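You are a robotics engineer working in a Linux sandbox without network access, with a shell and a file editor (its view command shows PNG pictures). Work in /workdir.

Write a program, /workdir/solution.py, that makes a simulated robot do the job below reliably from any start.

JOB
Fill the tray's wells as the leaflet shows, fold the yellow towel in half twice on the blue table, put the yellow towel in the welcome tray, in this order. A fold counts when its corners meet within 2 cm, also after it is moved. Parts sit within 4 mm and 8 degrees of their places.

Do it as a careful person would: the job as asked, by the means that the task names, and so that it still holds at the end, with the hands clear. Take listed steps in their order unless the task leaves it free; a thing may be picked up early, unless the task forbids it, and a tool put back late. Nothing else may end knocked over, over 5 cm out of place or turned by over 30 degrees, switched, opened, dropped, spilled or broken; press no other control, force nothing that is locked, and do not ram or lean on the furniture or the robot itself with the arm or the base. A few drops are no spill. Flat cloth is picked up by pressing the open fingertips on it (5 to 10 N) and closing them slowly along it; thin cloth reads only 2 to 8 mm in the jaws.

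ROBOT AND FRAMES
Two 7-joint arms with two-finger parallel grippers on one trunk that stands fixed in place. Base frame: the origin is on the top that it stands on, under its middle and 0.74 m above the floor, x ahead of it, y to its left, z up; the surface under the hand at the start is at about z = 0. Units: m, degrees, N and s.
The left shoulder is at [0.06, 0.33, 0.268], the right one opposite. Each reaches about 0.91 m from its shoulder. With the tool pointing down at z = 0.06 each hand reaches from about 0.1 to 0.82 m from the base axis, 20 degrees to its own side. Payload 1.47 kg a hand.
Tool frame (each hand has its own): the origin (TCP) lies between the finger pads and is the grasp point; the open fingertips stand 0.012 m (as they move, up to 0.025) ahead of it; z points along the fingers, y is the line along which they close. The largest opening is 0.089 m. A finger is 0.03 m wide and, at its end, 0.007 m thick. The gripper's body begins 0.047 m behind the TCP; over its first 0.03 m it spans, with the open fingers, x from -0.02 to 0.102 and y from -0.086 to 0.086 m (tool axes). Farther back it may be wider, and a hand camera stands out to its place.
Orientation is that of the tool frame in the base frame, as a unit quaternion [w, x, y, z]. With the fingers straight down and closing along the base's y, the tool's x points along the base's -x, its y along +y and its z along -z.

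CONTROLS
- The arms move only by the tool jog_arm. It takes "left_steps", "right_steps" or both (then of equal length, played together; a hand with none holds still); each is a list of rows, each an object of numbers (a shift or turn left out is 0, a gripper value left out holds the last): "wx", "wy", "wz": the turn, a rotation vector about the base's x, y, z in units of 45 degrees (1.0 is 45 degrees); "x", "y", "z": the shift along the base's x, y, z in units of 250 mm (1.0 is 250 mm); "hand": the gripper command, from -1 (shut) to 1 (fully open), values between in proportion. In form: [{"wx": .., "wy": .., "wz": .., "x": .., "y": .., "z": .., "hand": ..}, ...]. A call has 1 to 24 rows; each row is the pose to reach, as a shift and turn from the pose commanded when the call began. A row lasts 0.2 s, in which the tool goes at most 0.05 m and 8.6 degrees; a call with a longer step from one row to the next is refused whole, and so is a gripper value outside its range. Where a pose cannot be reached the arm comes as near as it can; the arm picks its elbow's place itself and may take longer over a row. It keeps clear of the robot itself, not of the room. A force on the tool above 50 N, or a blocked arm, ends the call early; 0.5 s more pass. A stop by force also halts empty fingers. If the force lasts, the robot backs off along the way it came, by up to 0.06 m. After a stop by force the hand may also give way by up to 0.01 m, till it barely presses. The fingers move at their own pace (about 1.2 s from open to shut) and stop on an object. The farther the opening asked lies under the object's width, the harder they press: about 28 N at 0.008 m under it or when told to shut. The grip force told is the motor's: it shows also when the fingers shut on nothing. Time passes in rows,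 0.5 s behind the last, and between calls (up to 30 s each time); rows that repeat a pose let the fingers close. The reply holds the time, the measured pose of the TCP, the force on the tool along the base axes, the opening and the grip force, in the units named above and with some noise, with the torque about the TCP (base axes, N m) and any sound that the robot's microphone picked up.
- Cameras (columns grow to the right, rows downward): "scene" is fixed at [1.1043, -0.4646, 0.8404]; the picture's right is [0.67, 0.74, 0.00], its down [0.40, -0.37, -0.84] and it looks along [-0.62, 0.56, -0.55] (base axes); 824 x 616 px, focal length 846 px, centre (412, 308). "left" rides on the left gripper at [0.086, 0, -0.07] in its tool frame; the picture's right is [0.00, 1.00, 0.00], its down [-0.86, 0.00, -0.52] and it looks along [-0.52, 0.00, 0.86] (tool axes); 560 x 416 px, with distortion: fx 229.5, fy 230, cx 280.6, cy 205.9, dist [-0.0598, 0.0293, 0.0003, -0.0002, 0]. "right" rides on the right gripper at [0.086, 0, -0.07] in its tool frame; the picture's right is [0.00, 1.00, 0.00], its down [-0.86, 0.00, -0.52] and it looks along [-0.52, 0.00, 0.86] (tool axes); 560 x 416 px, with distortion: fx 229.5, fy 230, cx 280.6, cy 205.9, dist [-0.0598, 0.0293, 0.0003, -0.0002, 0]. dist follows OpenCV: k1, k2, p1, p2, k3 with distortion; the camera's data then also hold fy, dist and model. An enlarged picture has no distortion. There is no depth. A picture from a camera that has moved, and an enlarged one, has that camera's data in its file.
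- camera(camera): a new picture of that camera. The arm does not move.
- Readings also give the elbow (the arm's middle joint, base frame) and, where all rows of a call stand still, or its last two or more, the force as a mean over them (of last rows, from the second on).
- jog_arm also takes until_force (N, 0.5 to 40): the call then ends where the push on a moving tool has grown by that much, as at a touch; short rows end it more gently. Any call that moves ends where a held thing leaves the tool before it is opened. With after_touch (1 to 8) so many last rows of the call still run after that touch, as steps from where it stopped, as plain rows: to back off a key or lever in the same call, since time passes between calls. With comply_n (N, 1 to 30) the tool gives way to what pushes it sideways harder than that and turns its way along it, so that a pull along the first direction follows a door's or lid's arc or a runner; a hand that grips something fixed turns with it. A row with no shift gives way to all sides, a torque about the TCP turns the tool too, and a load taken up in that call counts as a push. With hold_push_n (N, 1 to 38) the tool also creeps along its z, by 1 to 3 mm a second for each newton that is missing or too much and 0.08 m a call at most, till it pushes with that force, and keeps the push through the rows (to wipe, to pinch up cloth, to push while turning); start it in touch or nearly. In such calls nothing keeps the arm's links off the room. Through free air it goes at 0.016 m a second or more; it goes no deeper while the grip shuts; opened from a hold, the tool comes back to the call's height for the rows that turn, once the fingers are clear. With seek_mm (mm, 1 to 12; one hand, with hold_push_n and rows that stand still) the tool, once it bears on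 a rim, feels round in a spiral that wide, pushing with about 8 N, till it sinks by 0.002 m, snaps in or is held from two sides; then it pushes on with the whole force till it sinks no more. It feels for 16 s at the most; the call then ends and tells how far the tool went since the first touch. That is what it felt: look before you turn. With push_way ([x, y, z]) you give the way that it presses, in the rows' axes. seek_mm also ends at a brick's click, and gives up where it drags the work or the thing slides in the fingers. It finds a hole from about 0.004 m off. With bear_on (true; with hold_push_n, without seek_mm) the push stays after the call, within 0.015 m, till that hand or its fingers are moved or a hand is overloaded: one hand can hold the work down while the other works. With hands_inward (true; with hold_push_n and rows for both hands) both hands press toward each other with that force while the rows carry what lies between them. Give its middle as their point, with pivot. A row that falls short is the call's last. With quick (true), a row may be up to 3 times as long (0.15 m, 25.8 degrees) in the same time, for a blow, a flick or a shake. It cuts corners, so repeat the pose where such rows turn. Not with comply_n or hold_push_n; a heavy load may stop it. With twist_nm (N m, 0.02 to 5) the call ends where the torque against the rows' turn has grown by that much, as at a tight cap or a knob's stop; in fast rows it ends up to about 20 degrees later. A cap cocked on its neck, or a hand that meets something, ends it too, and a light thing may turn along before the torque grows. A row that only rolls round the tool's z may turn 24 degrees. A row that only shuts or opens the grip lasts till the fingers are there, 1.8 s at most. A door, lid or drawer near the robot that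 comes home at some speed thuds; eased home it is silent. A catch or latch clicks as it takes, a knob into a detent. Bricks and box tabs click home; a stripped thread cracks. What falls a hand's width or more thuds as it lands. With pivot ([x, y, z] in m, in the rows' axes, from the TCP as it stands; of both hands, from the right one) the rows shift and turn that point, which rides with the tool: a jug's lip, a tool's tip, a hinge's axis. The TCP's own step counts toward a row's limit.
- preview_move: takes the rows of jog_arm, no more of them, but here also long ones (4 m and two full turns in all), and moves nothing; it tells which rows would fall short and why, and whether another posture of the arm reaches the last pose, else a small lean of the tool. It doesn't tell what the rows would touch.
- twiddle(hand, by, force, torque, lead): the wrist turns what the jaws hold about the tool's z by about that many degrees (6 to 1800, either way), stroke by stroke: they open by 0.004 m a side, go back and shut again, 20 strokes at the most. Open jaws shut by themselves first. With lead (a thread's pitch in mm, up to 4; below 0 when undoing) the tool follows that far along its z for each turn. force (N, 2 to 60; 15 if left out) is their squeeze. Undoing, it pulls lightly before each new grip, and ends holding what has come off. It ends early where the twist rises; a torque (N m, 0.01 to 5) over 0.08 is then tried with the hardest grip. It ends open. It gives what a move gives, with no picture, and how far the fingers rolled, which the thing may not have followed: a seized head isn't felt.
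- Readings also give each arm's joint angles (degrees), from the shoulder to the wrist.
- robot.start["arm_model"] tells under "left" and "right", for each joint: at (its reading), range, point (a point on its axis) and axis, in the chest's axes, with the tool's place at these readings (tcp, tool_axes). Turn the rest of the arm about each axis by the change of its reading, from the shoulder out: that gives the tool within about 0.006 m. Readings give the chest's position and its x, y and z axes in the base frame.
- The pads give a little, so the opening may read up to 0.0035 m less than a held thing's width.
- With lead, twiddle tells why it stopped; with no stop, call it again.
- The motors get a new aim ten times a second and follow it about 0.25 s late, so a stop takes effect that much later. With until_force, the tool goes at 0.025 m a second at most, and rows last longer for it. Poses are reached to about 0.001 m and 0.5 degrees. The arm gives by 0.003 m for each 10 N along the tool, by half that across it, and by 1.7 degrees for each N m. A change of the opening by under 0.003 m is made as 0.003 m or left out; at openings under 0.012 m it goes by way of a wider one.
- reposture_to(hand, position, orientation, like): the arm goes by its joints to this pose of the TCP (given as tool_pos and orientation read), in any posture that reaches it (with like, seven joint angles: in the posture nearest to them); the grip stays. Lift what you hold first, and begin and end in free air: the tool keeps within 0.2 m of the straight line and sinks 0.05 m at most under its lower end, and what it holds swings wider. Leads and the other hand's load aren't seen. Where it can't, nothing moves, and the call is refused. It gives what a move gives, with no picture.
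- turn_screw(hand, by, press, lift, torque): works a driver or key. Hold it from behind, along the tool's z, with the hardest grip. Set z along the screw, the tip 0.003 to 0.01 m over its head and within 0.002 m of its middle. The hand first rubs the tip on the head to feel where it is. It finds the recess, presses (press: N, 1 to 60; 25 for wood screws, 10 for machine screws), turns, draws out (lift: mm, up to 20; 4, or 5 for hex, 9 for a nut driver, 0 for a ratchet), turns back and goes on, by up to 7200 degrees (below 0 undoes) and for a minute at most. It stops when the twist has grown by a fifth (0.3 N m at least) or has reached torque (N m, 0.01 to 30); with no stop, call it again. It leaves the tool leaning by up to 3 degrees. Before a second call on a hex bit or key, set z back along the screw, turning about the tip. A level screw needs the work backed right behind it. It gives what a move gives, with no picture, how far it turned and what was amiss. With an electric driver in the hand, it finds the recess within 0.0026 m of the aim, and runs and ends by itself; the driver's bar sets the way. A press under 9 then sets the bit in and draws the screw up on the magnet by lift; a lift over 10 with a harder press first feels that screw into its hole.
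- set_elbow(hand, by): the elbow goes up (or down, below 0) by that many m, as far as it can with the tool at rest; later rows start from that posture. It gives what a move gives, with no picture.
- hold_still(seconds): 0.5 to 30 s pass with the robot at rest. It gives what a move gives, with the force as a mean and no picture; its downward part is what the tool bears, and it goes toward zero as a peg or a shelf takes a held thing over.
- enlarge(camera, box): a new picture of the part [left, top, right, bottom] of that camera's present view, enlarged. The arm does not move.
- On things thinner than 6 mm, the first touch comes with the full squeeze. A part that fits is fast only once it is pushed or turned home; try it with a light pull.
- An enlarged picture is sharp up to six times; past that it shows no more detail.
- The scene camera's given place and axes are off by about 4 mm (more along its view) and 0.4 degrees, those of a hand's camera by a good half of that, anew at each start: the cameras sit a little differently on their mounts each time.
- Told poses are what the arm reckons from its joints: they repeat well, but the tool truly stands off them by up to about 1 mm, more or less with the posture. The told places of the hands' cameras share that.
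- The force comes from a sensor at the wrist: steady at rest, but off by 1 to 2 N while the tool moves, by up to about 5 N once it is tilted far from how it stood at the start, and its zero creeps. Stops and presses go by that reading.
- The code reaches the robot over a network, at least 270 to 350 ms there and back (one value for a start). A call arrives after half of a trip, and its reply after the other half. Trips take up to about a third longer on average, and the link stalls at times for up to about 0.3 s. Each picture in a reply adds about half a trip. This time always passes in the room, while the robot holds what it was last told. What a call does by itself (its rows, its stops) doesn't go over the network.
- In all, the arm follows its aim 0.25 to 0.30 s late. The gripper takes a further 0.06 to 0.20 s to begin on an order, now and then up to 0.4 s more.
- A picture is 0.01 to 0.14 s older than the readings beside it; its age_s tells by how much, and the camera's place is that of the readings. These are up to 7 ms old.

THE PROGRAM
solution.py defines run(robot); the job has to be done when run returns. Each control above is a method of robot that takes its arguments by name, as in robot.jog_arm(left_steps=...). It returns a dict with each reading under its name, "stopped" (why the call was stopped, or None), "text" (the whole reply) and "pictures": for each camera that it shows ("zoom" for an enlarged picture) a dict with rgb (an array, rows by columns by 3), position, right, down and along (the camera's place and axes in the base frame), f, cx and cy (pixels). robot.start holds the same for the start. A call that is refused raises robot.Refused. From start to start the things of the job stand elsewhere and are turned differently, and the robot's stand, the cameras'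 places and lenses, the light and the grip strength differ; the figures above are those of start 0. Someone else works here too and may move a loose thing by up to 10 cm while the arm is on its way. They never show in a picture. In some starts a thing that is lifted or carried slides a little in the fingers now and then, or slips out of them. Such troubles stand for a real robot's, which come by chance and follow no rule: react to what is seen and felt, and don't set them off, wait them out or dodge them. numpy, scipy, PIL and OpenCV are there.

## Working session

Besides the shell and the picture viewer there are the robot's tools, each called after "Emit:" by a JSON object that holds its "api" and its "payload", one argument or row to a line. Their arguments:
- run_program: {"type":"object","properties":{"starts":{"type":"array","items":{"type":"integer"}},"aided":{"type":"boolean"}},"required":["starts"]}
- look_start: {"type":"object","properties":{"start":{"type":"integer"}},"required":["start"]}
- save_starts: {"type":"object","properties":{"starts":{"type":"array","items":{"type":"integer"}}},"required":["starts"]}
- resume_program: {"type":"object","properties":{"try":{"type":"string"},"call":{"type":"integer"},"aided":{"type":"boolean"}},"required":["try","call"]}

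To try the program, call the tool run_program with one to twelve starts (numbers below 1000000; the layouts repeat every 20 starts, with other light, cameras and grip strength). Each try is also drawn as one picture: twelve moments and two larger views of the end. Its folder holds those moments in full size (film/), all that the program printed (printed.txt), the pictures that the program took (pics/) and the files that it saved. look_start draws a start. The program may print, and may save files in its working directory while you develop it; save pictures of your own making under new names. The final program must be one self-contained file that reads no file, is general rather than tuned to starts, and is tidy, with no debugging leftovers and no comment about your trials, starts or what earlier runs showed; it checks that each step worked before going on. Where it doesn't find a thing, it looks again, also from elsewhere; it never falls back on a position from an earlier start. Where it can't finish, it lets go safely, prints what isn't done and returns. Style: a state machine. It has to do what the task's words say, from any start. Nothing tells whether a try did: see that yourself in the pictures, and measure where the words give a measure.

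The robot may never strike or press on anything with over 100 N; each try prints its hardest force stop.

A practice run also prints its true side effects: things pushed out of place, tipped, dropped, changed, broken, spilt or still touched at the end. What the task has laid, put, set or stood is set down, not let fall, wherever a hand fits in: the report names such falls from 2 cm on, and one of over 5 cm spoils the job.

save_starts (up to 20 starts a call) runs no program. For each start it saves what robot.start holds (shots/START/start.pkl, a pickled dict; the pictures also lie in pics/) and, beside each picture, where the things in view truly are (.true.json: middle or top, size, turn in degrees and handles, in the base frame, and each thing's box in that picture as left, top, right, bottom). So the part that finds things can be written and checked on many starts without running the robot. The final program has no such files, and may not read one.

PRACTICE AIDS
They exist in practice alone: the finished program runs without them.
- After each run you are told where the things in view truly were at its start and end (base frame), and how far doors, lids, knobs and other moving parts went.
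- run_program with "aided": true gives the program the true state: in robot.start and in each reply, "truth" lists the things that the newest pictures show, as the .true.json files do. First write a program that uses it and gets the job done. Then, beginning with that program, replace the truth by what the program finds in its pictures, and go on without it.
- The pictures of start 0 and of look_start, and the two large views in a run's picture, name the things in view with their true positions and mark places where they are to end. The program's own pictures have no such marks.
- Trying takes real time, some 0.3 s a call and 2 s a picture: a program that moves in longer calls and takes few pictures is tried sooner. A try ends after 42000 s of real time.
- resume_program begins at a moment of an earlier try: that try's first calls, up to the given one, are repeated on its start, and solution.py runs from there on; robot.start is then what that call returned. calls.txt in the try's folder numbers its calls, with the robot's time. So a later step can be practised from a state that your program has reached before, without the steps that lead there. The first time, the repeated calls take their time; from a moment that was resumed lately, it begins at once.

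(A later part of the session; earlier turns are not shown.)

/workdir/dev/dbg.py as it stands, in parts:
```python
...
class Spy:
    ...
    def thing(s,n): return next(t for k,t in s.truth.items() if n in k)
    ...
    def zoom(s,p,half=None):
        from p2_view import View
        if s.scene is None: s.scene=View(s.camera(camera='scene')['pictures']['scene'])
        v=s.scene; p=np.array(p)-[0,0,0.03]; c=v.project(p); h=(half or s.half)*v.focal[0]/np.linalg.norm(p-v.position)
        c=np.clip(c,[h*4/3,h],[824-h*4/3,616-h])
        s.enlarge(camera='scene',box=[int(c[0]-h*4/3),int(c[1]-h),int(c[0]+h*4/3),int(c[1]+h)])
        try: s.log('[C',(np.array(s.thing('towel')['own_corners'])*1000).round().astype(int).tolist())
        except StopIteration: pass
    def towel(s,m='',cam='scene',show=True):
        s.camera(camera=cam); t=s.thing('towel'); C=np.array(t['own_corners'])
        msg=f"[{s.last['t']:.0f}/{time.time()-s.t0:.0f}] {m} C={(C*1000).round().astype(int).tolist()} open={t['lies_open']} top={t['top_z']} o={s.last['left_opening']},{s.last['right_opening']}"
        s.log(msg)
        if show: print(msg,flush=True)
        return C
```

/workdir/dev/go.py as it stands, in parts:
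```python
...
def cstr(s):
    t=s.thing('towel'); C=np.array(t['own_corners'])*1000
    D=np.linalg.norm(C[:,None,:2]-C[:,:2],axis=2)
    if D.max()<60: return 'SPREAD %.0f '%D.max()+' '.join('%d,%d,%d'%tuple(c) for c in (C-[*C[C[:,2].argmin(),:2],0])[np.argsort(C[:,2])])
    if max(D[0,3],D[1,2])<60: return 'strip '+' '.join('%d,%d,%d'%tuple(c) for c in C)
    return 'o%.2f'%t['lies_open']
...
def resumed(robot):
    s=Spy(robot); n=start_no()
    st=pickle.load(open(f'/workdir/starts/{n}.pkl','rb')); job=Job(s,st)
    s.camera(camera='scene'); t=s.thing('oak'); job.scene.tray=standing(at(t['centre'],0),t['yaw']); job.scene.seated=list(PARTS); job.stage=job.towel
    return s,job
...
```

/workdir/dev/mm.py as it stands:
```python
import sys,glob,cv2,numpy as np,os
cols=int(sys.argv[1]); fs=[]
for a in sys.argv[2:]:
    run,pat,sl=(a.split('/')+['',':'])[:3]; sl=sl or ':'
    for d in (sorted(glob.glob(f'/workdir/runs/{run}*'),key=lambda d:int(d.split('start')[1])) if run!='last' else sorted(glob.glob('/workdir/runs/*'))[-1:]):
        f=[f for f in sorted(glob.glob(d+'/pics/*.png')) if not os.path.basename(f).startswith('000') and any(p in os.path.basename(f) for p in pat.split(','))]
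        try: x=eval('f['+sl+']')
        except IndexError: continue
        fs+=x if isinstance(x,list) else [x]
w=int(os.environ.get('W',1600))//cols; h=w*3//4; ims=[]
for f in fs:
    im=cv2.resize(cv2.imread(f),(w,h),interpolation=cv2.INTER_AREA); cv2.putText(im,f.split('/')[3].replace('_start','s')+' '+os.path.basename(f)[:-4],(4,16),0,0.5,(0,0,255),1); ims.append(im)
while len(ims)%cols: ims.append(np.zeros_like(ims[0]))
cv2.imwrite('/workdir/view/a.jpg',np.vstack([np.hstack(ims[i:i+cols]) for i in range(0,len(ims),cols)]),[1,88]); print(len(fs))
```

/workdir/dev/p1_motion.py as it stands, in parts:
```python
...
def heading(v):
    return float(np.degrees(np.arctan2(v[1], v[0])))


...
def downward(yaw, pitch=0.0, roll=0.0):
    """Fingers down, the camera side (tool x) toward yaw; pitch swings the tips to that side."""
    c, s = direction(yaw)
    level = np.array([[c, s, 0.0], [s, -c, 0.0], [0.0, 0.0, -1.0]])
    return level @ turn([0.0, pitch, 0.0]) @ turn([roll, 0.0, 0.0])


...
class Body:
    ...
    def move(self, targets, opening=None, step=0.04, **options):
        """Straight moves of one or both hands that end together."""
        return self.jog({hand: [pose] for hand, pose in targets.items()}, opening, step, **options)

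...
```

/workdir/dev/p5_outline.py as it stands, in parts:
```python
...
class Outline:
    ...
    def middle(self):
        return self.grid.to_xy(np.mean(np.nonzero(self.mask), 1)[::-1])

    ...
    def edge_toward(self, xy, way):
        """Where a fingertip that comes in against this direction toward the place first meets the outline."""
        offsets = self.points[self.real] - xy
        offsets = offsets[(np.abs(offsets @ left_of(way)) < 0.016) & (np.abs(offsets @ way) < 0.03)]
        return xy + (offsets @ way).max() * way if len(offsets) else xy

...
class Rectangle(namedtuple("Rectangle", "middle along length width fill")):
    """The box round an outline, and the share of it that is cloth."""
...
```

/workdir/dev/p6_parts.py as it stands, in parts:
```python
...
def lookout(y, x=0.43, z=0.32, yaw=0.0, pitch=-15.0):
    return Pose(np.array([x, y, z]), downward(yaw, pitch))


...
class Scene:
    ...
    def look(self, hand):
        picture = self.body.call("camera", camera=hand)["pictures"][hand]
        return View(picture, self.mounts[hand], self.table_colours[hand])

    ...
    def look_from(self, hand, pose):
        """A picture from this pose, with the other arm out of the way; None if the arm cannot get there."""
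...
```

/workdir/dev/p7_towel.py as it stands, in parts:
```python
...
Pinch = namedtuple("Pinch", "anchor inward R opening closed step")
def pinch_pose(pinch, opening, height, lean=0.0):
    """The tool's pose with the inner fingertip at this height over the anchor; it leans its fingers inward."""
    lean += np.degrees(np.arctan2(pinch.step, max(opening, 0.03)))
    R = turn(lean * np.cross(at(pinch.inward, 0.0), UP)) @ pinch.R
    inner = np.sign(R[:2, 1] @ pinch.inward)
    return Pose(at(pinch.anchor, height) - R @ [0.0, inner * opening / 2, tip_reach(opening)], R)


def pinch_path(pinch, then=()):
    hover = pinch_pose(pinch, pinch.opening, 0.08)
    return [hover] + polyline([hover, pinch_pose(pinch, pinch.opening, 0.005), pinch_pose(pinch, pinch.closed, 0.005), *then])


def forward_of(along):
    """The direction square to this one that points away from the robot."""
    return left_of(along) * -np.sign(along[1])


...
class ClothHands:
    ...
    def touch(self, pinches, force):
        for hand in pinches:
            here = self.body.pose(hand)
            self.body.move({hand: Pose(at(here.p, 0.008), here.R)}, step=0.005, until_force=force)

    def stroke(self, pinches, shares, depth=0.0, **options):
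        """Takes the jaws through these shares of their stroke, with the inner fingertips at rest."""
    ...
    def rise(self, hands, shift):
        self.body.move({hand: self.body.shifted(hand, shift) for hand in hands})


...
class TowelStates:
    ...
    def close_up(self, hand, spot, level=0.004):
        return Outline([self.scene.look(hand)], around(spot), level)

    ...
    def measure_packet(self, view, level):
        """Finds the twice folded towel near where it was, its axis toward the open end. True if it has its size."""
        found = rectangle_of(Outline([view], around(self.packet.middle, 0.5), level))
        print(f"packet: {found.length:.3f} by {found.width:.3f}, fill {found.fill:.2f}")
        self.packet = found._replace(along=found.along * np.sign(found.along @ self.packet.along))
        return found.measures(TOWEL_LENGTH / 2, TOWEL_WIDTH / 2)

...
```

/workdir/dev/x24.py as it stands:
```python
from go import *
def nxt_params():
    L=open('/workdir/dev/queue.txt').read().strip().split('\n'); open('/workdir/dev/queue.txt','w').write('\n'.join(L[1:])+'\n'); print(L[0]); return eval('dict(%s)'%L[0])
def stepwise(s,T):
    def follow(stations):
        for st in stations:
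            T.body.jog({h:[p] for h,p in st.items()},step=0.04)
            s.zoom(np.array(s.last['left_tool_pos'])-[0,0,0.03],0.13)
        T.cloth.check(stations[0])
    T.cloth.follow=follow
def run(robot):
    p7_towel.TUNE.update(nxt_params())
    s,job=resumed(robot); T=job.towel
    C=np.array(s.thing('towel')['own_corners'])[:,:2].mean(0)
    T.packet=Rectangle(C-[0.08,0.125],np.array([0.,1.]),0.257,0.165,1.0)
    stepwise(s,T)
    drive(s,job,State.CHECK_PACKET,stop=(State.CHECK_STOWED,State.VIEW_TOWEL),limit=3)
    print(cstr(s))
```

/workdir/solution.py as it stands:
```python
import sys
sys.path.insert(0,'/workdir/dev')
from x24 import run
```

```bash
cd /workdir/dev; ./lg 039 200 | tail -45; W=1680 python3 mm.py 5 039/left,zoom/:
```

```text
# CHECK_PACKET 1
2 t=464/5 preview_move {left5}  every row is in reach
3 t=467/10 {left4}  |l [0.4005, 0.1585, 0.2201] o=0.0396 F=[0.4, 0.1, -0.4] e=0.04
5 t=467/14 preview_move {left5}  every row is in reach
6 t=470/20 {left4}  |l [0.4568, 0.2596, 0.1098] o=0.0396 F=[0.1, -0.1, -0.1] e=0.08
# STOW 8
9 t=473/31 {left4}  |l [0.493, 0.2534, 0.2595] o=0.0396 F=[0.2, -0.1, -0.1] e=0.08
10 t=475/39 reposture_to {'hand': 'left'}  |l [0.4723, 0.2478, 0.2595] o=0.0396 F=[0.3, -0.1, -0.6] e=0.11
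11 t=478/46 reposture_to {'hand': 'left'}  |l [0.4822, 0.2027, 0.2603] o=0.0396 F=[0.7, -0.1, -0.4] e=0.08
12 t=478/48 preview_move {left23}  every row is in reach
13 t=480/53 {left6}  |l [0.3873, 0.2314, 0.0907] o=0.0744 F=[0.1, -0.4, -0.3] e=0.07
16 t=483/65 {left2}  |l [0.3876, 0.2264, 0.0464] o=0.0744 F=[0.4, -0.6, -0.2] e=0.10
17 t=485/92 {left8, 'until_force': 5}  |l [0.3895, 0.2266, 0.0248] o=0.0748 F=[0.2, -0.1, 3.1] e=0.12 STOP 7 left: 
18 t=488/159 {left10, 'hold_push_n': 8}  |l [0.3884, 0.2043, 0.0336] o=0.0124 F=[-1.5, -2.5, 11.3] e=0.12
19 t=490/195 {left3}  |l [0.3859, 0.1742, 0.1112] o=0.0112 F=[0.1, -0.4, -1.0] e=0.07
22 t=492/246 {left4}  |l [0.3869, 0.0693, 0.2187] o=0.0104 F=[0.3, 0.2, -1.2] e=0.11
24 t=494/278 {left3}  |l [0.3862, 0.0191, 0.2868] o=0.0104 F=[0.1, 0.1, -0.9] e=0.12
26 t=496/312 {left3}  |l [0.3861, 0.0198, 0.397] o=0.0104 F=[-0.1, 0.1, -1.6] e=0.13
28 t=498/349 {left4}  |l [0.4591, 0.1441, 0.3977] o=0.0104 F=[-0.2, -0.5, -0.7] e=0.14
29 t=502/398 reposture_to {'hand': 'left'}  |l [0.3708, 0.6412, 0.3968] o=0.0104 F=[-0.1, -0.1, -1.6] e=0.05
30 t=502/401 preview_move {left17}  every row is in reach
31 t=504/434 {left3}  |l [0.3216, 0.5933, 0.398] o=0.0104 F=[-0.3, 0.7, -1.3] e=0.01
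34 t=507/483 {left1}  |l [0.3256, 0.5954, 0.398] o=0.0104 F=[-0.1, 0.4, -1.2] e=0.02
36 t=510/516 {left5}  |l [0.3256, 0.5969, 0.2349] o=0.0104 F=[0.0, 0.1, -1.2] e=0.02
38 t=511/541 {left2}  |l [0.3193, 0.6369, 0.1956] o=0.0104 F=[-0.4, 0.1, -1.1] e=0.05
40 t=513/582 {left3}  |l [0.3067, 0.7184, 0.1392] o=0.0104 F=[0.5, -0.7, -0.6] e=0.09
42 t=516/628 {left4}  |l [0.2958, 0.7887, 0.0551] o=0.0104 F=[0.3, -0.4, -0.1] e=0.12
44 t=518/683 {left10, 'until_force': 3}  |l [0.2962, 0.7888, 0.0435] o=0.0104 F=[0.5, -0.7, 2.3] e=0.12 STOP 5 left: 
45 t=520/730 {left7}  |l [0.2927, 0.807, 0.035] o=0.0684 F=[0.3, -1.0, 1.6] e=0.13
46 t=522/766 {left3}  |l [0.2923, 0.8069, 0.1431] o=0.0684 F=[0.4, -0.3, -0.3] e=0.11
19
```

View /workdir/view/a.jpg

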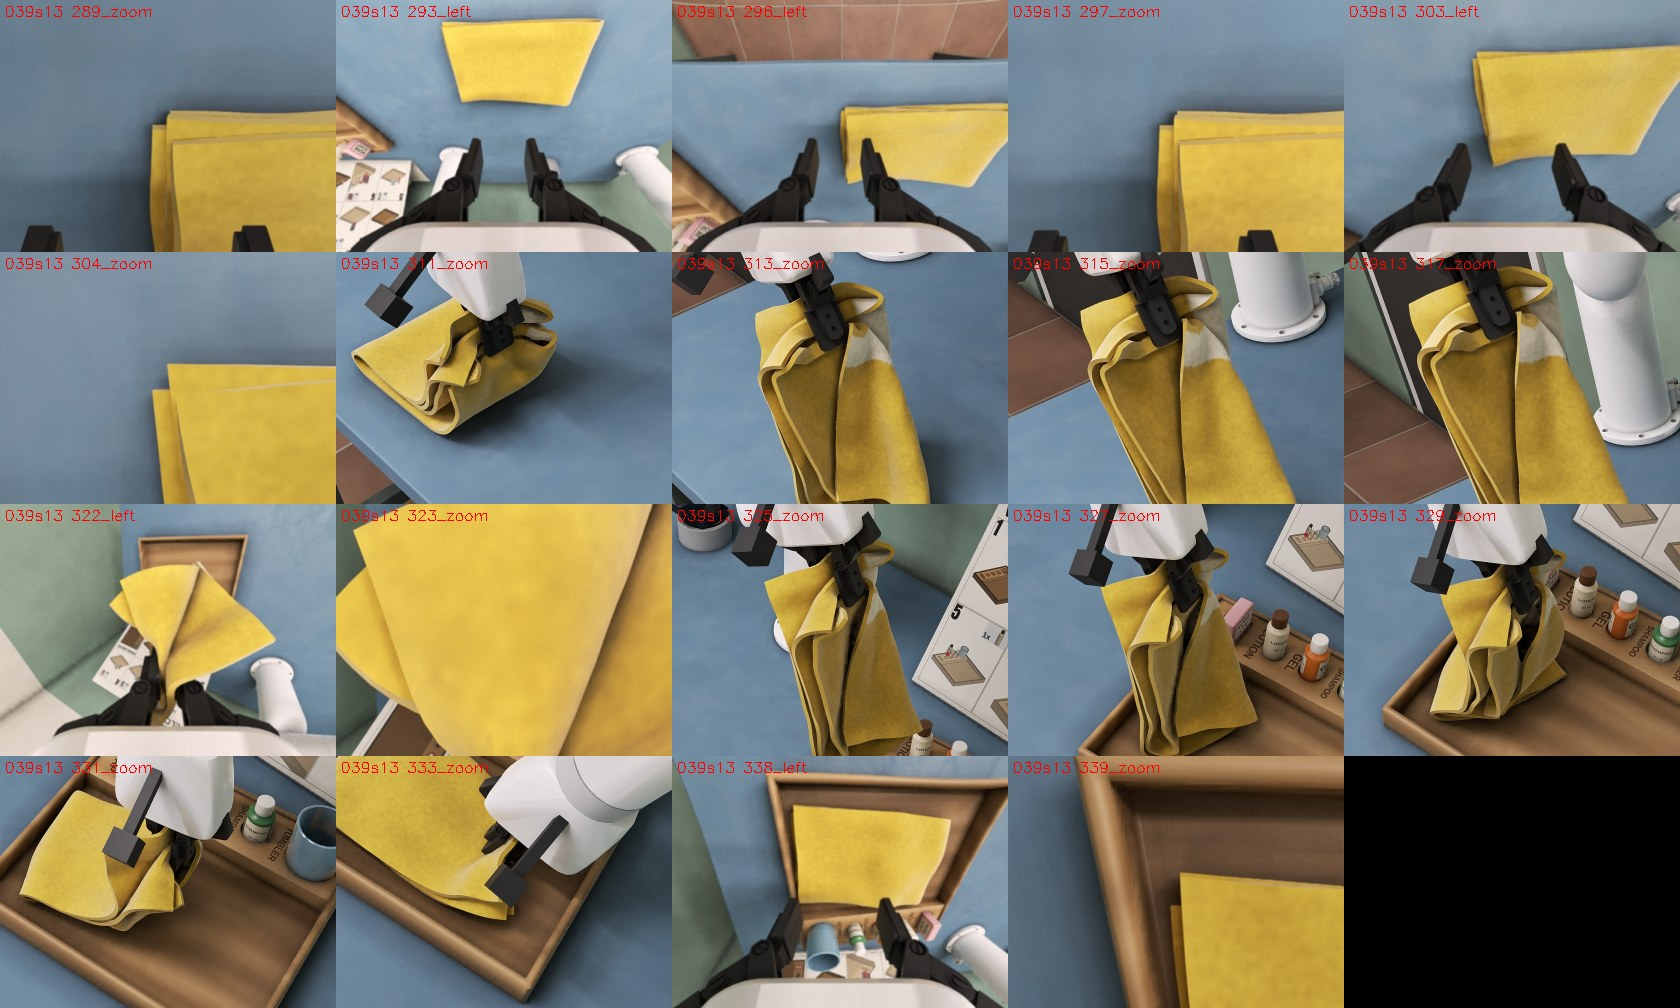

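```bash
cd /workdir/dev; grep "^\[C" /workdir/runs/039_start13/log.txt; W=1640 python3 mm.py 2 039/311_,313_,325_,329_/:; for s in 0 2 4 7 10 13; do awk '/# STOW/,0' /workdir/runs/037_start$s/log.txt | grep -oE " o=0.0[01][0-9]*" | tr '\n' ' '; echo; done
```

```text
[C [[452, 193, 124], [454, 196, 86], [433, 216, 99], [446, 212, 96]]
[C [[421, 9, 212], [438, 106, 44], [440, 109, 225], [452, 105, 217]]
[C [[427, -40, 283], [432, 71, 113], [441, 56, 294], [454, 52, 286]]
[C [[429, -39, 395], [431, 63, 221], [441, 57, 404], [453, 53, 396]]
[C [[380, 546, 395], [357, 646, 215], [372, 643, 403], [387, 639, 394]]
[C [[379, 547, 232], [358, 642, 51], [372, 644, 240], [387, 640, 231]]
[C [[371, 586, 191], [344, 660, 18], [366, 684, 199], [380, 680, 190]]
[C [[373, 683, 156], [344, 661, 12], [352, 767, 128], [364, 764, 127]]
[C [[359, 821, 61], [344, 662, 12], [338, 829, 23], [349, 827, 24]]
4
 o=0.0169  o=0.0148  o=0.0148  o=0.014  o=0.014  o=0.014  o=0.014 
 o=0.0158  o=0.0144  o=0.0144  o=0.014  o=0.014  o=0.014  o=0.014  o=0.0133  o=0.0133  o=0.0137 
 o=0.0165  o=0.0145  o=0.0145  o=0.014  o=0.014  o=0.014  o=0.0145 
 o=0.0155  o=0.0136  o=0.0133  o=0.0127  o=0.0127  o=0.0127  o=0.0127 
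 o=0.0161  o=0.0144  o=0.0139  o=0.0139  o=0.0139  o=0.0139  o=0.0139  o=0.0139  o=0.0132  o=0.0132  o=0.0132  o=0.0132 
 o=0.012  o=0.0116  o=0.0116  o=0.0116 
```

View /workdir/view/a.jpg

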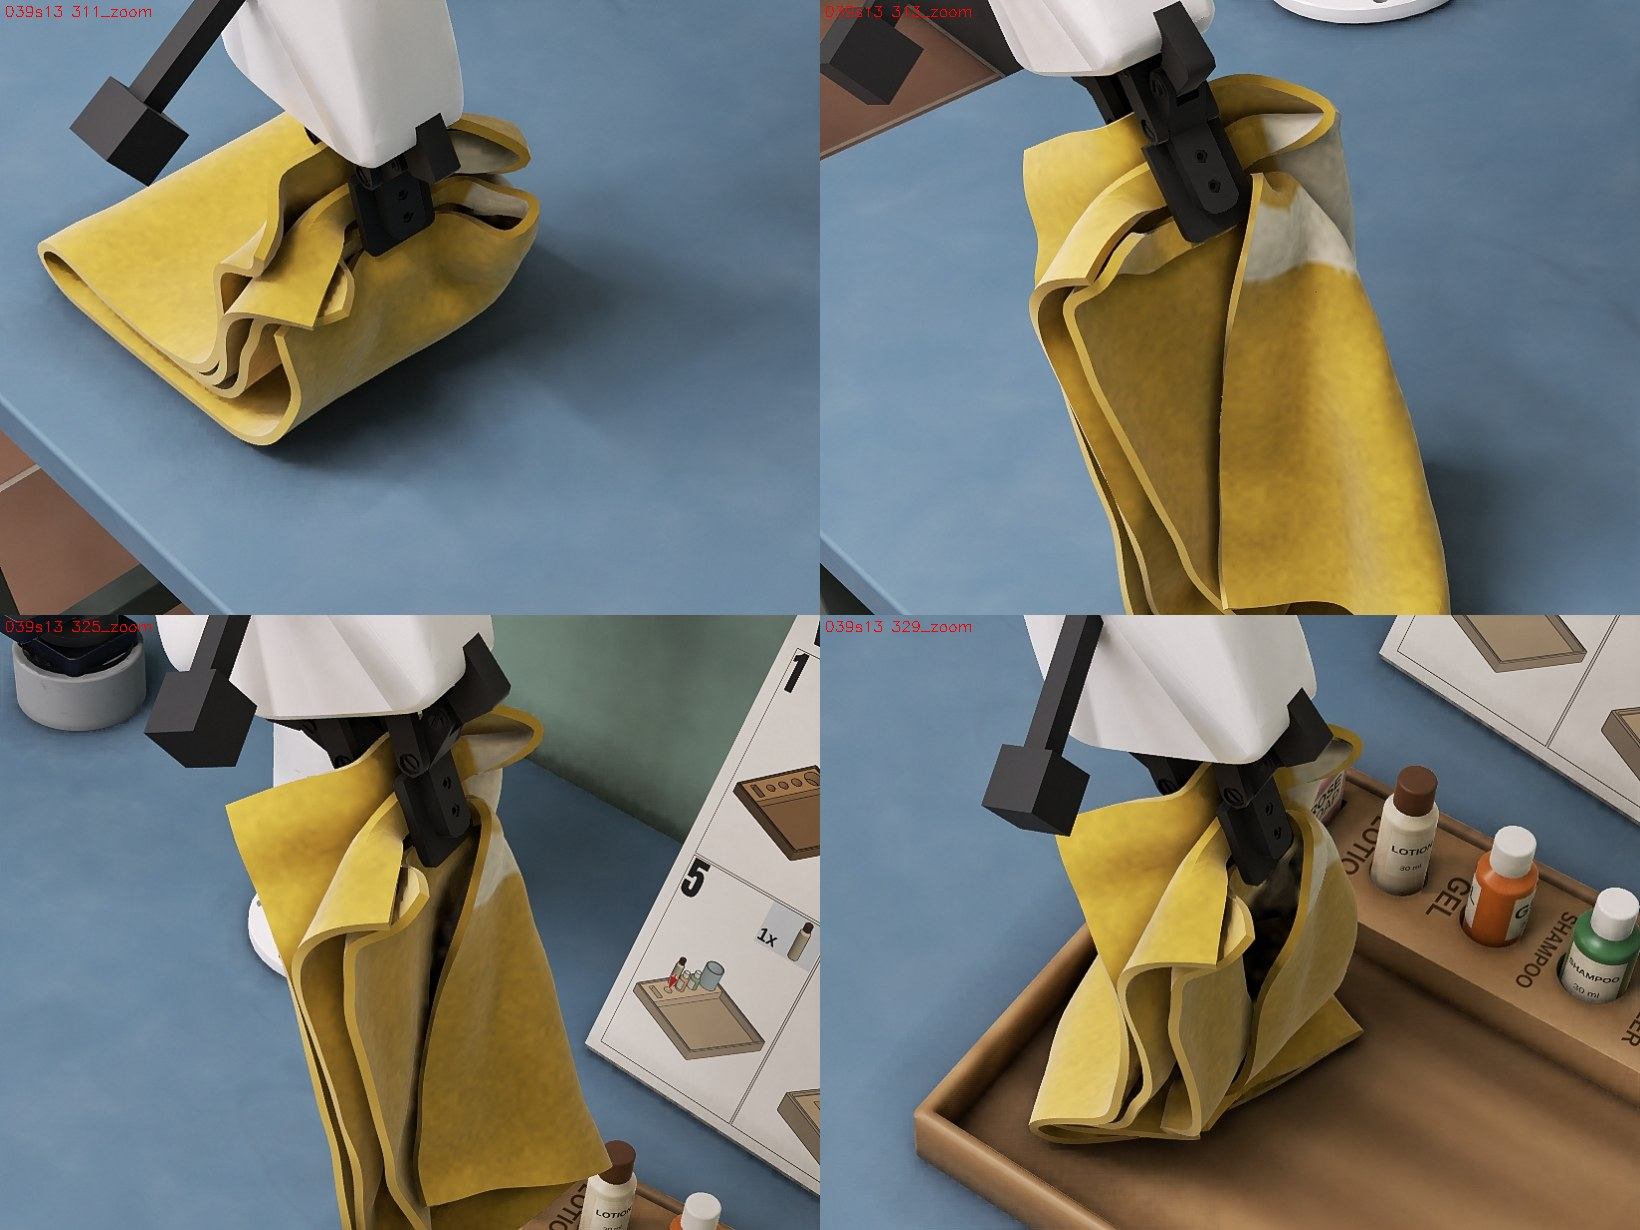

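```bash
cd /workdir/dev; ls -tr x*.py | tr '\n' ' '; echo; ls /workdir/runs | awk -F_ '{print $1}' | uniq -c | tr '\n' ' '; echo; grep -l -i -E "stow|packet|carry" x*.py; for d in /workdir/runs/0{19,20,21,22,23,24,25,26,27,28,29,31,32,33,34,35,36}_*; do echo "== $d"; cut -c1-190 $d/printed.txt | tail -4; done 2>/dev/null | head -120
```

```text
x1.py x2.py x3.py x4.py x5.py x6.py x7.py x8.py x9.py x10.py x12.py x13.py x14.py x11.py x15.py x16.py x17.py x18.py x19.py x20.py x21.py x22.py x23.py x24.py 
      1 002       1 003       1 004       1 005       1 006       4 007       1 008       1 009       1 010      12 011       2 012       1 013       1 014       1 015       1 016       1 017       1 018       1 019       1 020       1 021       1 022       1 023       1 024       1 025       1 026       1 027       1 028       1 029       8 030       1 031       1 032       1 033       1 034       1 035       1 036      12 037       6 038       1 039 
x2.py
x21.py
x24.py
== /workdir/runs/019_start1
[361/439]  [[302, -284, 3], [446, 182, 3], [423, 154, 37], [320, -252, 13]] open 0.48 o 0.0029 0.0044 call 22
[365/463] released [[302, -284, 3], [446, 182, 3], [445, 170, 24], [318, -255, 15]] open 0.48 o 0.04 0.0403 call 25
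{'name': 'yellow towel', 'centre': [0.337, -0.04, 0.007], 'corners': [[0.203, -0.248, 0.006], [0.319, -0.292, 0.003], [0.465, 0.179, 0.003], [0.332, 0.214, 0.013]], 'top_z': 0.033, 'own_corn
[368/472]  [[302, -284, 3], [446, 182, 3], [445, 170, 24], [318, -255, 15]] open 0.48 o 0.04 0.0403 call 27
== /workdir/runs/020_start1
{'name': 'yellow towel', 'centre': [0.285, -0.18, 0.015], 'corners': [[0.19, -0.306, 0.024], [0.291, -0.335, 0.004], [0.385, -0.087, 0.034], [0.237, -0.066, 0.014]], 'top_z': 0.056, 'own_cor
  pinch {'left': (0.0389, 0.0407, 0.0177)}
[[283, -246, 12], [278, -136, 66], [289, -257, 19], [339, -231, 48]] 0.0161
[[317, -100, 184], [322, 8, 246], [336, -106, 192], [374, -82, 206]] 0.0161
== /workdir/runs/021_start1
[364/102] combed [[408, -305, 3], [542, 167, -10], [380, 174, 191], [368, -242, 158]] open 0.48 o 0.0029 0.0044 call 5
[366/127] laid [[365, -304, 3], [506, 165, 4], [240, 173, 38], [223, -241, 9]] open 0.82 o 0.0029 0.0044 call 7
[373/158] released [[365, -304, 3], [506, 165, 5], [215, 193, 10], [221, -264, 8]] open 0.84 o 0.0497 0.0497 call 11
[373/161]  [[365, -304, 3], [506, 165, 5], [215, 193, 10], [221, -264, 8]] open 0.84 o 0.0497 0.0497 call 12
== /workdir/runs/022_start1
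           ~~~~~~~~^^^^^^^^^^^^^^^^^^^^^^^^^^^
  File "/workdir/dev/p1_motion.py", line 373, in jog
    raise Setback(stopped.split(";")[0])
p1_motion.Setback: stopped in row 2 (left hand): the held thing left the tool
== /workdir/runs/023_start1
[439/419]  [[450, -275, 3], [446, 221, 3], [445, 183, 8], [444, -238, 8]] open 0.51 o 0.0044 0.0047 call 21
[444/450] released [[450, -275, 3], [446, 222, 3], [445, 184, 9], [444, -239, 9]] open 0.51 o 0.0445 0.0447 call 24
[446/458]  [[450, -275, 3], [446, 222, 3], [445, 184, 9], [444, -239, 9]] open 0.51 o 0.0445 0.0447 call 26
{'name': 'yellow towel', 'centre': [0.383, -0.027, 0.007], 'corners': [[0.31, 0.217, 0.019], [0.314, -0.273, 0.019], [0.45, -0.275, 0.003], [0.446, 0.222, 0.003]], 'top_z': 0.039, 'own_corne
== /workdir/runs/024_start1
[[430, -30, 3], [453, -16, 3], [467, -12, 3], [421, -58, 21]]
[[429, -29, 7], [447, -28, 3], [463, -11, 3], [422, -34, 30]]
[480/453] done [[429, -29, 7], [447, -28, 3], [463, -11, 3], [422, -35, 29]] open 0.27 o 0.0499 0.0551 call 30
{'name': 'yellow towel', 'centre': [0.38, 0.092, 0.014], 'corners': [[0.311, 0.203, 0.026], [0.292, -0.021, 0.003], [0.447, -0.028, 0.003], [0.457, 0.204, 0.022]], 'top_z': 0.043, 'own_corne
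== /workdir/runs/025_start1
[[449, -302, 3], [516, -97, 3], [458, -205, 35], [446, -302, 12]]
[[449, -302, 3], [517, -97, 3], [449, -285, 18], [446, -302, 12]]
[483/282] done [[449, -302, 3], [517, -97, 3], [449, -285, 18], [446, -302, 12]] open 0.31 o 0.0705 0.0499 call 24
{'name': 'yellow towel', 'centre': [0.395, -0.151, 0.013], 'corners': [[0.303, -0.299, 0.012], [0.449, -0.302, 0.003], [0.456, -0.007, 0.016], [0.315, -0.046, 0.019]], 'top_z': 0.054, 'own_c
== /workdir/runs/026_start1
                    ~~~~~~~~~~^^^^^^^^^^^^
  File "/workdir/dev/p1_motion.py", line 419, in route
    raise OutOfReach(f"the {hand} arm has no safe way there")
p1_motion.OutOfReach: the right arm has no safe way there
== /workdir/runs/027_start1
[473/224] pinched [[452, -218, 3], [441, 185, 18], [450, 186, 31], [448, -215, 10]] open 0.44 o 0.0099 0.0195 call 13
[476/278] lifted [[444, -178, 87], [442, 155, 134], [450, 157, 147], [445, -186, 110]] open 0.35 o 0.0091 0.0125 call 16
[476/287]  [[444, -178, 87], [442, 155, 134], [450, 157, 147], [445, -186, 110]] open 0.35 o 0.0091 0.0125 call 17
[480/355] taut [[444, -214, 86], [441, 189, 134], [448, 192, 147], [447, -219, 109]] open 0.36 o 0.0091 0.0127 call 21
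== /workdir/runs/028_start1
[473/202] pinched [[443, -237, 5], [443, 198, 7], [452, 195, 27], [437, -242, 15]] open 0.46 o 0.0099 0.0164 call 13
[476/250] lifted [[437, -209, 115], [443, 168, 125], [453, 165, 145], [431, -213, 127]] open 0.37 o 0.0096 0.0099 call 16
[476/258]  [[437, -209, 115], [443, 168, 125], [453, 165, 145], [431, -213, 127]] open 0.37 o 0.0096 0.0099 call 17
[480/327] taut [[438, -240, 114], [443, 200, 125], [452, 197, 145], [432, -245, 126]] open 0.35 o 0.0096 0.0099 call 21
== /workdir/runs/029_start1
  pinch {'left': (0.0311, [0.396, -0.2175, 0.0377], 0.0112, [-0.5, -3.1, 10.1])}
[[447, -277, 3], [445, -220, 38], [450, -233, 53], [427, -242, 31]]
[[313, -62, 134], [443, -12, 307], [452, -20, 322], [425, -38, 301]] 0.0104
[509/410] hang [[310, -42, 134], [443, -11, 307], [452, -20, 322], [425, -38, 301]] open 0.1 o 0.0104 0.0393 call 36
== /workdir/runs/031_start1
155-158 VIEW_TOWEL 434,-191,3 359,269,3 382,291,3 442,-177,16 o0.47 > SPREAD
SPREAD: the left hand has lost the towel
RECOVER: stopped in row 5 (left hand): the held thing left the tool
end VIEW_TOWEL call 176 t 545 real 2966
== /workdir/runs/032_start1
{'lean': 3, 'push': 6, 'rows': 10, 'wait': 2}
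None [(array([0.4329, 0.2392, 0.0311]), array([-0.4, -0.4, -0.1])), (array([ 0.4456, -0.2056,  0.0301]), array([0.5, 0.5, 0.9]))]
top-bottom left [-6.  6.  1.] right [  0. -36.   2.] lengths 461 503
== /workdir/runs/033_start1
None [([0.4333, 0.2219, 0.033], 0.0195, [0.5, -2.0, 2.4]), ([0.4443, -0.1879, 0.0328], 0.0192, [0.5, 1.3, 3.1])]
None [([0.4329, 0.2299, 0.0321], 0.0348, [-0.1, -2.1, 2.3]), ([0.4445, -0.1963, 0.0311], 0.0348, [0.3, 1.9, 2.5])]
None [([0.433, 0.24, 0.03], 0.0551, [-0.5, -0.6, 0.4]), ([0.4447, -0.2068, 0.0292], 0.0549, [0.3, 0.9, 1.0])]
top-bottom left [-6.  9.  5.] right [  1. -34.   2.] lengths 462 505
== /workdir/runs/034_start1
{'inside': 0.005, 'push': 4}
[ 0.4451 -0.2016  0.0322] [ 0.5 -0.2  2.2]
[ 0.446  -0.23    0.0312] [0.3 1.7 4.2]
[ 0.001 -0.029] top-bottom left [-5. 10.  5.] right [ -2. -28.   1.] lengths 468 506
== /workdir/runs/035_start1
[ 0.4457 -0.1829  0.0328] [0.6 0.3 2.9]
[ 0.4445 -0.1923  0.0304] [0.9 1.6 3.9] 0.0473
[ 0.4454 -0.2009  0.0262] [0.1 1.6 4.6] 0.0647
0.034 top-bottom left [-5.  9.  5.] right [  0. -17.   0.] lengths 479 505
== /workdir/runs/036_start1
18-21 CHECK_PACKE 451,267,14 452,274,7 458,265,3 448,268,21 o0.26 > STOW
end STOW call 21 t 398 real 160
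52-56 CHECK_STOWE 137,810,20 129,809,13 141,810,9 139,812,26 o0.26 > DONE
end DONE call 56 t 441 real 615
```

```bash
cd /workdir/dev; cat > x25.py <<'E'
from go import *
from x24 import nxt_params
def cycle(s,job,packet,S=0.1,opening=0.085,closed=0.024,step=0.0,off=0.028,lean=0.0,end=1,back=None,push=8,look=1,depth=0.0015):
    T=job.towel; body=job.body; cl=T.cloth; along=packet.along*end; ahead=forward_of(along)
    def Z(m):
        s.zoom(np.array(s.last['left_tool_pos'])-[0,0,0.0],0.11); print(m,s.last['left_opening'],[tuple(c) for c in ((np.array(s.thing('towel')['own_corners'])-s.last['left_tool_pos'])*1000).round().astype(int).tolist()])
    tip=packet.middle+packet.length/2*along+off*ahead
    pinch=Pinch(tip-S*along,-along,downward(heading(ahead)),opening,closed,step); hang=packet.length-S
    body.move({'left':pinch_path(pinch)[0]},opening)
    tip=T.close_up('left',tip,0.012).edge_toward(tip,along); pinch=pinch._replace(anchor=tip-S*along)
    body.move({'left':pinch_pose(pinch,opening,0.04)}); cl.touch({'left':pinch},5)
    rows=1+round(opening/0.012); cl.stroke({'left':pinch},[1.0,*np.linspace(1.0,0.0,rows),0.0,0.0],hold_push_n=push)
    if look: Z('took')
    P=lambda b,z,l:{'left':pinch_pose(pinch._replace(anchor=pinch.anchor-b*along),closed,z,l*lean)}
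    cl.follow([P(0.02,0.08,0.4),P(0.6*hang,hang,1),P(0.9*hang,hang+0.06,1)])
    Z('hang')
    cl.follow([P(hang-0.01,hang+0.02,1),P(hang-0.05,hang-0.02,1),P(0.35*hang,0.6*hang,0.6),P(0.0,0.04,0)])
    if look: Z('laid')
    laid=pinch._replace(opening=back or min(S,opening)); cl.touch({'left':laid},3); cl.stroke({'left':laid},np.linspace(0,1,7),depth=depth); cl.rise(['left'],0.09*UP)
    job.scene.look('left'); print(cstr(s),round(time.time()-s.t0))
def run(robot):
    k=nxt_params(); s,job=resumed(robot); T=job.towel
    C=np.array(s.thing('towel')['own_corners'])[:,:2].mean(0)
    T.packet=Rectangle(C-[0.08,0.125],np.array([0.,1.]),0.257,0.165,1.0)
    T.measure_packet(job.scene.look_from('left',lookout(T.packet.middle[1]+0.03,T.packet.middle[0]+0.02,0.22)),0.012)
    cycle(s,job,T.packet,**k)
E
cat > queue.txt <<'E'
S=0.1,opening=0.085,off=0.028
S=0.08,opening=0.088,step=0.008,closed=0.022,off=0.035
E
sed -i 's/x24/x25/' /workdir/solution.py
```

```text
(no output)
```

Emit:
{"api": "resume_program", "payload": {
  "try": "037_start13",
  "call": 248,
  "aided": true
}}

```text
start 13: the program ran to its end; ended at 491 s after 19 calls; force stops 0; side effects: none; picture: runs/040_start13/film.png
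truly, at the start (base frame, m): oak welcome tray middle [0.267, 0.703, 0.017], turned 8.0 degrees; blue tooth tumbler middle [0.44, -0.139, 0.043], turned -30.0 degrees; little shampoo bottle middle [0.325, -0.061, 0.039], turned 120.0 degrees; little gel bottle middle [0.428, 0.031, 0.043], turned 80.0 degrees; little lotion bottle middle [0.353, -0.204, 0.046], turned -16.0 degrees; wrapped rose soap middle [0.476, 0.057, 0.031], turned 74.0 degrees; yellow towel middle [0.368, 0.191, 0.023], its own corners [[0.289, 0.127, 0.009], [0.384, 0.276, 0.003], [0.38, 0.21, 0.065], [0.447, 0.05, 0.003]], 25% lying open; welcome tray top [0.305, 0.709, 0.006], turned 8.0 degrees
truly, at the end (base frame, m): oak welcome tray middle [0.267, 0.703, 0.017], turned 8.0 degrees; blue tooth tumbler middle [0.148, 0.803, 0.049], turned -46.0 degrees; little shampoo bottle middle [0.157, 0.738, 0.045], turned 105.0 degrees; little gel bottle middle [0.165, 0.685, 0.049], turned 18.0 degrees; little lotion bottle middle [0.172, 0.633, 0.052], turned -36.0 degrees; wrapped rose soap middle [0.179, 0.579, 0.037], turned 9.0 degrees; yellow towel middle [0.393, 0.124, 0.015], its own corners [[0.453, 0.236, 0.025], [0.434, 0.225, 0.003], [0.45, 0.243, 0.003], [0.458, 0.233, 0.013]], 24% lying open; blue table top [0.17, 0.3, 0.0], turned 90.0 degrees; welcome tray top [0.305, 0.709, 0.006], turned 8.0 degrees
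S=0.1,opening=0.085,off=0.028
packet: 0.257 by 0.168, fill 0.92
took 0.0188 [(34, 25, -20), (48, 24, -36), (46, 31, -30), (47, 17, -25)]
hang 0.018 [(35, 22, -23), (39, 12, -64), (47, 15, -53), (48, 11, -30)]
laid 0.018 [(36, 22, -22), (39, 9, -61), (48, 14, -52), (49, 10, -29)]
SPREAD 25 0,0,3 16,18,3 24,8,13 19,11,25 312
```

Emit:
{"api": "resume_program", "payload": {
  "try": "037_start13",
  "call": 248,
  "aided": true
}}

```text
start 13: the program ran to its end; ended at 491 s after 19 calls; force stops 0; side effects: none; picture: runs/041_start13/film.png
truly, at the start (base frame, m): oak welcome tray middle [0.267, 0.703, 0.017], turned 8.0 degrees; blue tooth tumbler middle [0.44, -0.139, 0.043], turned -30.0 degrees; little shampoo bottle middle [0.325, -0.061, 0.039], turned 120.0 degrees; little gel bottle middle [0.428, 0.031, 0.043], turned 80.0 degrees; little lotion bottle middle [0.353, -0.204, 0.046], turned -16.0 degrees; wrapped rose soap middle [0.476, 0.057, 0.031], turned 74.0 degrees; yellow towel middle [0.368, 0.191, 0.023], its own corners [[0.289, 0.127, 0.009], [0.384, 0.276, 0.003], [0.38, 0.21, 0.065], [0.447, 0.05, 0.003]], 25% lying open; welcome tray top [0.305, 0.709, 0.006], turned 8.0 degrees
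truly, at the end (base frame, m): oak welcome tray middle [0.267, 0.703, 0.017], turned 8.0 degrees; blue tooth tumbler middle [0.148, 0.803, 0.049], turned -46.0 degrees; little shampoo bottle middle [0.157, 0.738, 0.045], turned 105.0 degrees; little gel bottle middle [0.165, 0.685, 0.049], turned 18.0 degrees; little lotion bottle middle [0.172, 0.633, 0.052], turned -36.0 degrees; wrapped rose soap middle [0.179, 0.579, 0.037], turned 9.0 degrees; yellow towel middle [0.393, 0.132, 0.013], its own corners [[0.457, 0.247, 0.031], [0.454, 0.237, 0.004], [0.451, 0.25, 0.003], [0.461, 0.248, 0.01]], 25% lying open; blue table top [0.17, 0.3, 0.0], turned 90.0 degrees; welcome tray top [0.305, 0.709, 0.006], turned 8.0 degrees
S=0.08,opening=0.088,step=0.008,closed=0.022,off=0.035
packet: 0.257 by 0.168, fill 0.92
took 0.014 [(34, -4, 40), (31, 12, -30), (32, 5, -20), (41, 11, 2)]
hang 0.0132 [(34, -5, 40), (25, 9, -46), (32, 5, -21), (41, 12, 1)]
laid 0.0132 [(33, -4, 41), (25, 9, -46), (32, 5, -20), (41, 12, 1)]
SPREAD 13 0,0,3 3,-13,4 10,-2,10 6,-3,31 356
```

```bash
cd /workdir/dev; W=1680 python3 mm.py 4 040/zoom,left/-4: 041/zoom,left/-4:
```

```text
8
```

View /workdir/view/a.jpg

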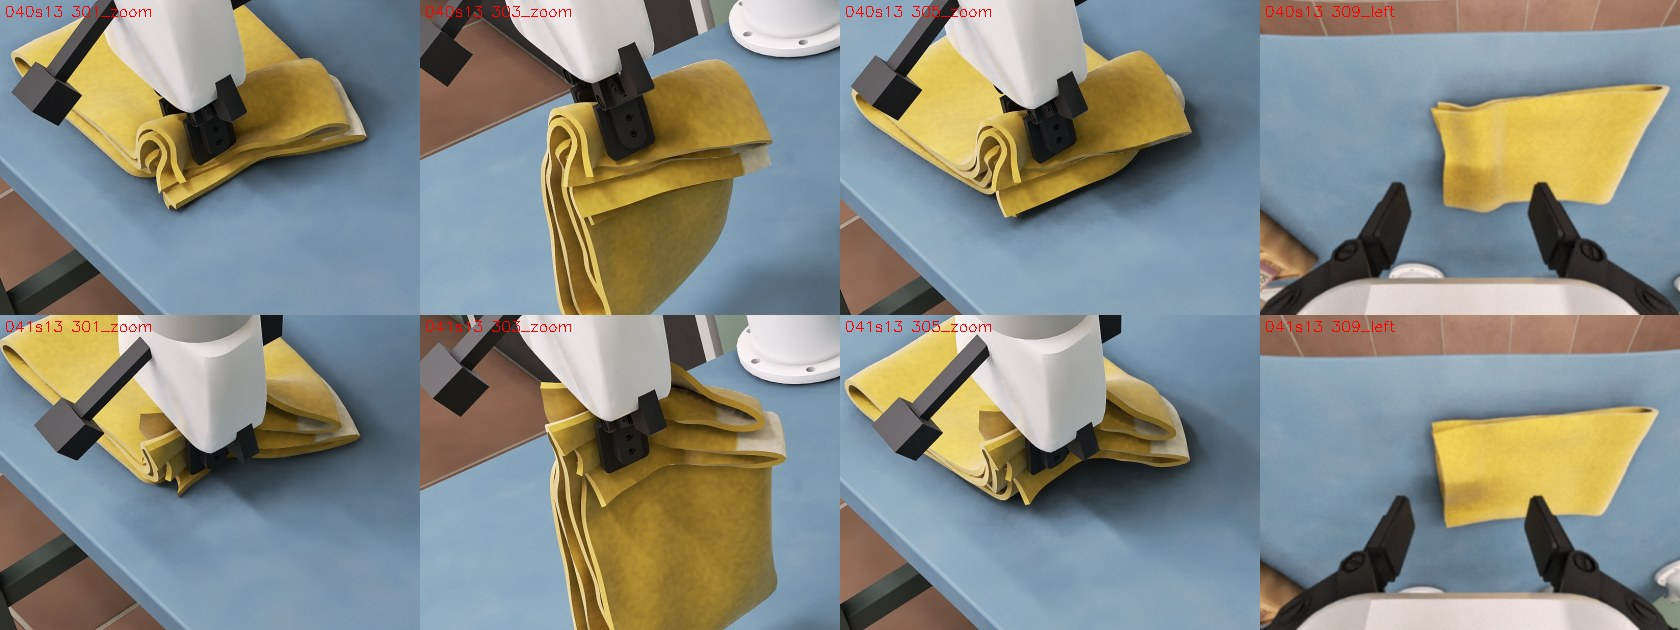

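```bash
cd /workdir; cat solution.py; ls runs | tail -4; cat dev/queue.txt; cd dev; ./lg 040 170 | tail -14; ./lg 041 170 | tail -12
```

```text
import sys
sys.path.insert(0,'/workdir/dev')
from x25 import run
038_start5
039_start13
040_start13
041_start13

2 t=464/7 preview_move {left5}  every row is in reach
3 t=467/11 {left4}  |l [0.3997, 0.1582, 0.2199] o=0.0396 F=[-0.2, -0.1, -0.3] e=0.04
5 t=469/21 {left4}  |l [0.4174, 0.2029, 0.094] o=0.0853 F=[-0.1, -0.1, 0.1] e=0.03
7 t=471/27 {left2}  |l [0.4172, 0.2022, 0.0536] o=0.0853 F=[0.3, -0.4, -0.4] e=0.05
8 t=474/50 {left10, 'until_force': 5}  |l [0.4179, 0.2018, 0.0295] o=0.0853 F=[0.4, -0.3, 3.2] e=0.06 STOP 8 left: 
9 t=477/101 {left11, 'hold_push_n': 8}  |l [0.4182, 0.1708, 0.0378] o=0.0188 F=[-0.7, 0.0, 10.1] e=0.05
12 t=481/155 {left7}  |l [0.4126, 0.0314, 0.2389] o=0.018 F=[0.2, -0.2, -0.8] e=-0.00
14 t=483/200 {left7}  |l [0.416, 0.1717, 0.0644] o=0.018 F=[0.0, 0.0, -0.4] e=0.03
16 t=486/255 {left12, 'until_force': 3}  |l [0.4167, 0.1711, 0.044] o=0.018 F=[0.6, -0.6, 2.0] e=0.04 STOP 7 left: 
17 t=488/297 {left7}  |l [0.4172, 0.2012, 0.0305] o=0.0853 F=[0.1, -0.6, 1.5] e=0.06
18 t=490/311 {left3}  |l [0.4171, 0.2014, 0.1211] o=0.0848 F=[0.6, -0.6, -0.2] e=0.02
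2 t=464/5 preview_move {left5}  every row is in reach
3 t=467/10 {left4}  |l [0.3999, 0.1581, 0.2203] o=0.0396 F=[0.0, -0.2, -0.4] e=0.04
5 t=469/19 {left4}  |l [0.4246, 0.2255, 0.0873] o=0.088 F=[0.0, 0.5, -0.4] e=0.06
7 t=471/24 {left1}  |l [0.4238, 0.2246, 0.0493] o=0.088 F=[0.4, -0.2, 0.1] e=0.07
8 t=473/49 {left9, 'until_force': 5}  |l [0.4244, 0.2243, 0.0221] o=0.0884 F=[-0.4, 0.0, 3.2] e=0.09 STOP 8 left: 
9 t=476/109 {left11, 'hold_push_n': 8}  |l [0.4261, 0.1959, 0.0328] o=0.014 F=[-0.1, -2.8, 10.3] e=0.10
12 t=480/211 {left9}  |l [0.4194, 0.0399, 0.2548] o=0.0132 F=[0.8, -0.3, -0.8] e=-0.00
14 t=483/273 {left9}  |l [0.4232, 0.1971, 0.061] o=0.0132 F=[0.1, -0.6, -0.3] e=0.08
16 t=486/321 {left11, 'until_force': 3}  |l [0.424, 0.1976, 0.0374] o=0.0132 F=[0.4, -0.5, 2.1] e=0.10 STOP 7 left: 
17 t=489/345 {left7}  |l [0.4242, 0.2214, 0.0257] o=0.0808 F=[0.1, -1.3, 2.7] e=0.09
18 t=490/355 {left3}  |l [0.4232, 0.2215, 0.1147] o=0.0804 F=[0.7, -0.5, -0.2] e=0.04
```

```bash
cd /workdir/dev; cat > x25.py <<'E'
from go import *
from x24 import nxt_params
def offs(s):
    C=np.array(s.thing('towel')['own_corners'])*1000; D=np.linalg.norm(C[:,None,:2]-C[:,:2],axis=2)
    return 'D%.0f '%D.max()+' '.join('%d,%d,%d'%tuple(c) for c in (C-[*C[:,:2].mean(0),0]).round())
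def cycle(s,job,packet,S=0.1,opening=0.085,closed=0.024,step=0.0,off=0.028,lean=0.0,end=1,back=None,push=8,look=1,depth=0.0015,land=((0.0,0.04,0),),force=3):
    T=job.towel; body=job.body; cl=T.cloth; along=packet.along*end; ahead=forward_of(along)
    def Z(m):
        s.zoom(np.array(s.last['left_tool_pos'])-[0,0,0.0],0.11); print(m,s.last['left_opening'],[tuple(c) for c in ((np.array(s.thing('towel')['own_corners'])-s.last['left_tool_pos'])*1000).round().astype(int).tolist()])
    tip=packet.middle+packet.length/2*along+off*ahead
    pinch=Pinch(tip-S*along,-along,downward(heading(ahead)),opening,closed,step); hang=packet.length-S
    body.move({'left':pinch_path(pinch)[0]},opening)
    tip=T.close_up('left',tip,0.012).edge_toward(tip,along); pinch=pinch._replace(anchor=tip-S*along); print('before',offs(s))
    body.move({'left':pinch_pose(pinch,opening,0.03)}); cl.touch({'left':pinch},5)
    rows=1+round(opening/0.012); cl.stroke({'left':pinch},[1.0,*np.linspace(1.0,0.0,rows),0.0,0.0],hold_push_n=push)
    P=lambda b,z,l:{'left':pinch_pose(pinch._replace(anchor=pinch.anchor-b*along),closed,z,l)}
    cl.follow([P(0.02,0.08,0.4*lean),P(0.6*hang,hang,lean),P(0.9*hang,hang+0.06,lean)])
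    Z('hang')
    cl.follow([P(hang-0.01,hang+0.02,lean),P(hang-0.05,hang-0.02,lean),P(0.35*hang,0.6*hang,0.6*lean)]+[P(*a) for a in land])
    if look: Z('laid')
    laid=pinch._replace(opening=back or min(S,opening)); cl.touch({'left':laid},force); cl.stroke({'left':laid},np.linspace(0,1,7),depth=depth); cl.rise(['left'],0.09*UP)
    s.zoom(np.array(s.last['left_tool_pos'])-[0,0,0.06],0.11); print('after',offs(s),round(time.time()-s.t0))
def run(robot):
    k=nxt_params(); s,job=resumed(robot); T=job.towel
    C=np.array(s.thing('towel')['own_corners'])[:,:2].mean(0)
    T.packet=Rectangle(C-[0.08,0.125],np.array([0.,1.]),0.257,0.165,1.0)
    for _ in range(k.pop('n',1)):
        T.measure_packet(job.scene.look_from('left',lookout(T.packet.middle[1]+0.03,T.packet.middle[0]+0.02,0.22)),0.012)
        cycle(s,job,T.packet,**k)
E
cat > queue.txt <<'E'
S=0.086,opening=0.078,closed=0.02,off=0.035,back=0.089,depth=0.004,land=((0.005,0.06,-35),(0.0,0.022,-35),(0.0,0.022,0))
S=0.1,opening=0.085,closed=0.02,off=0.01,end=-1,back=0.089,depth=0.004
E
```

```text
(no output)
```

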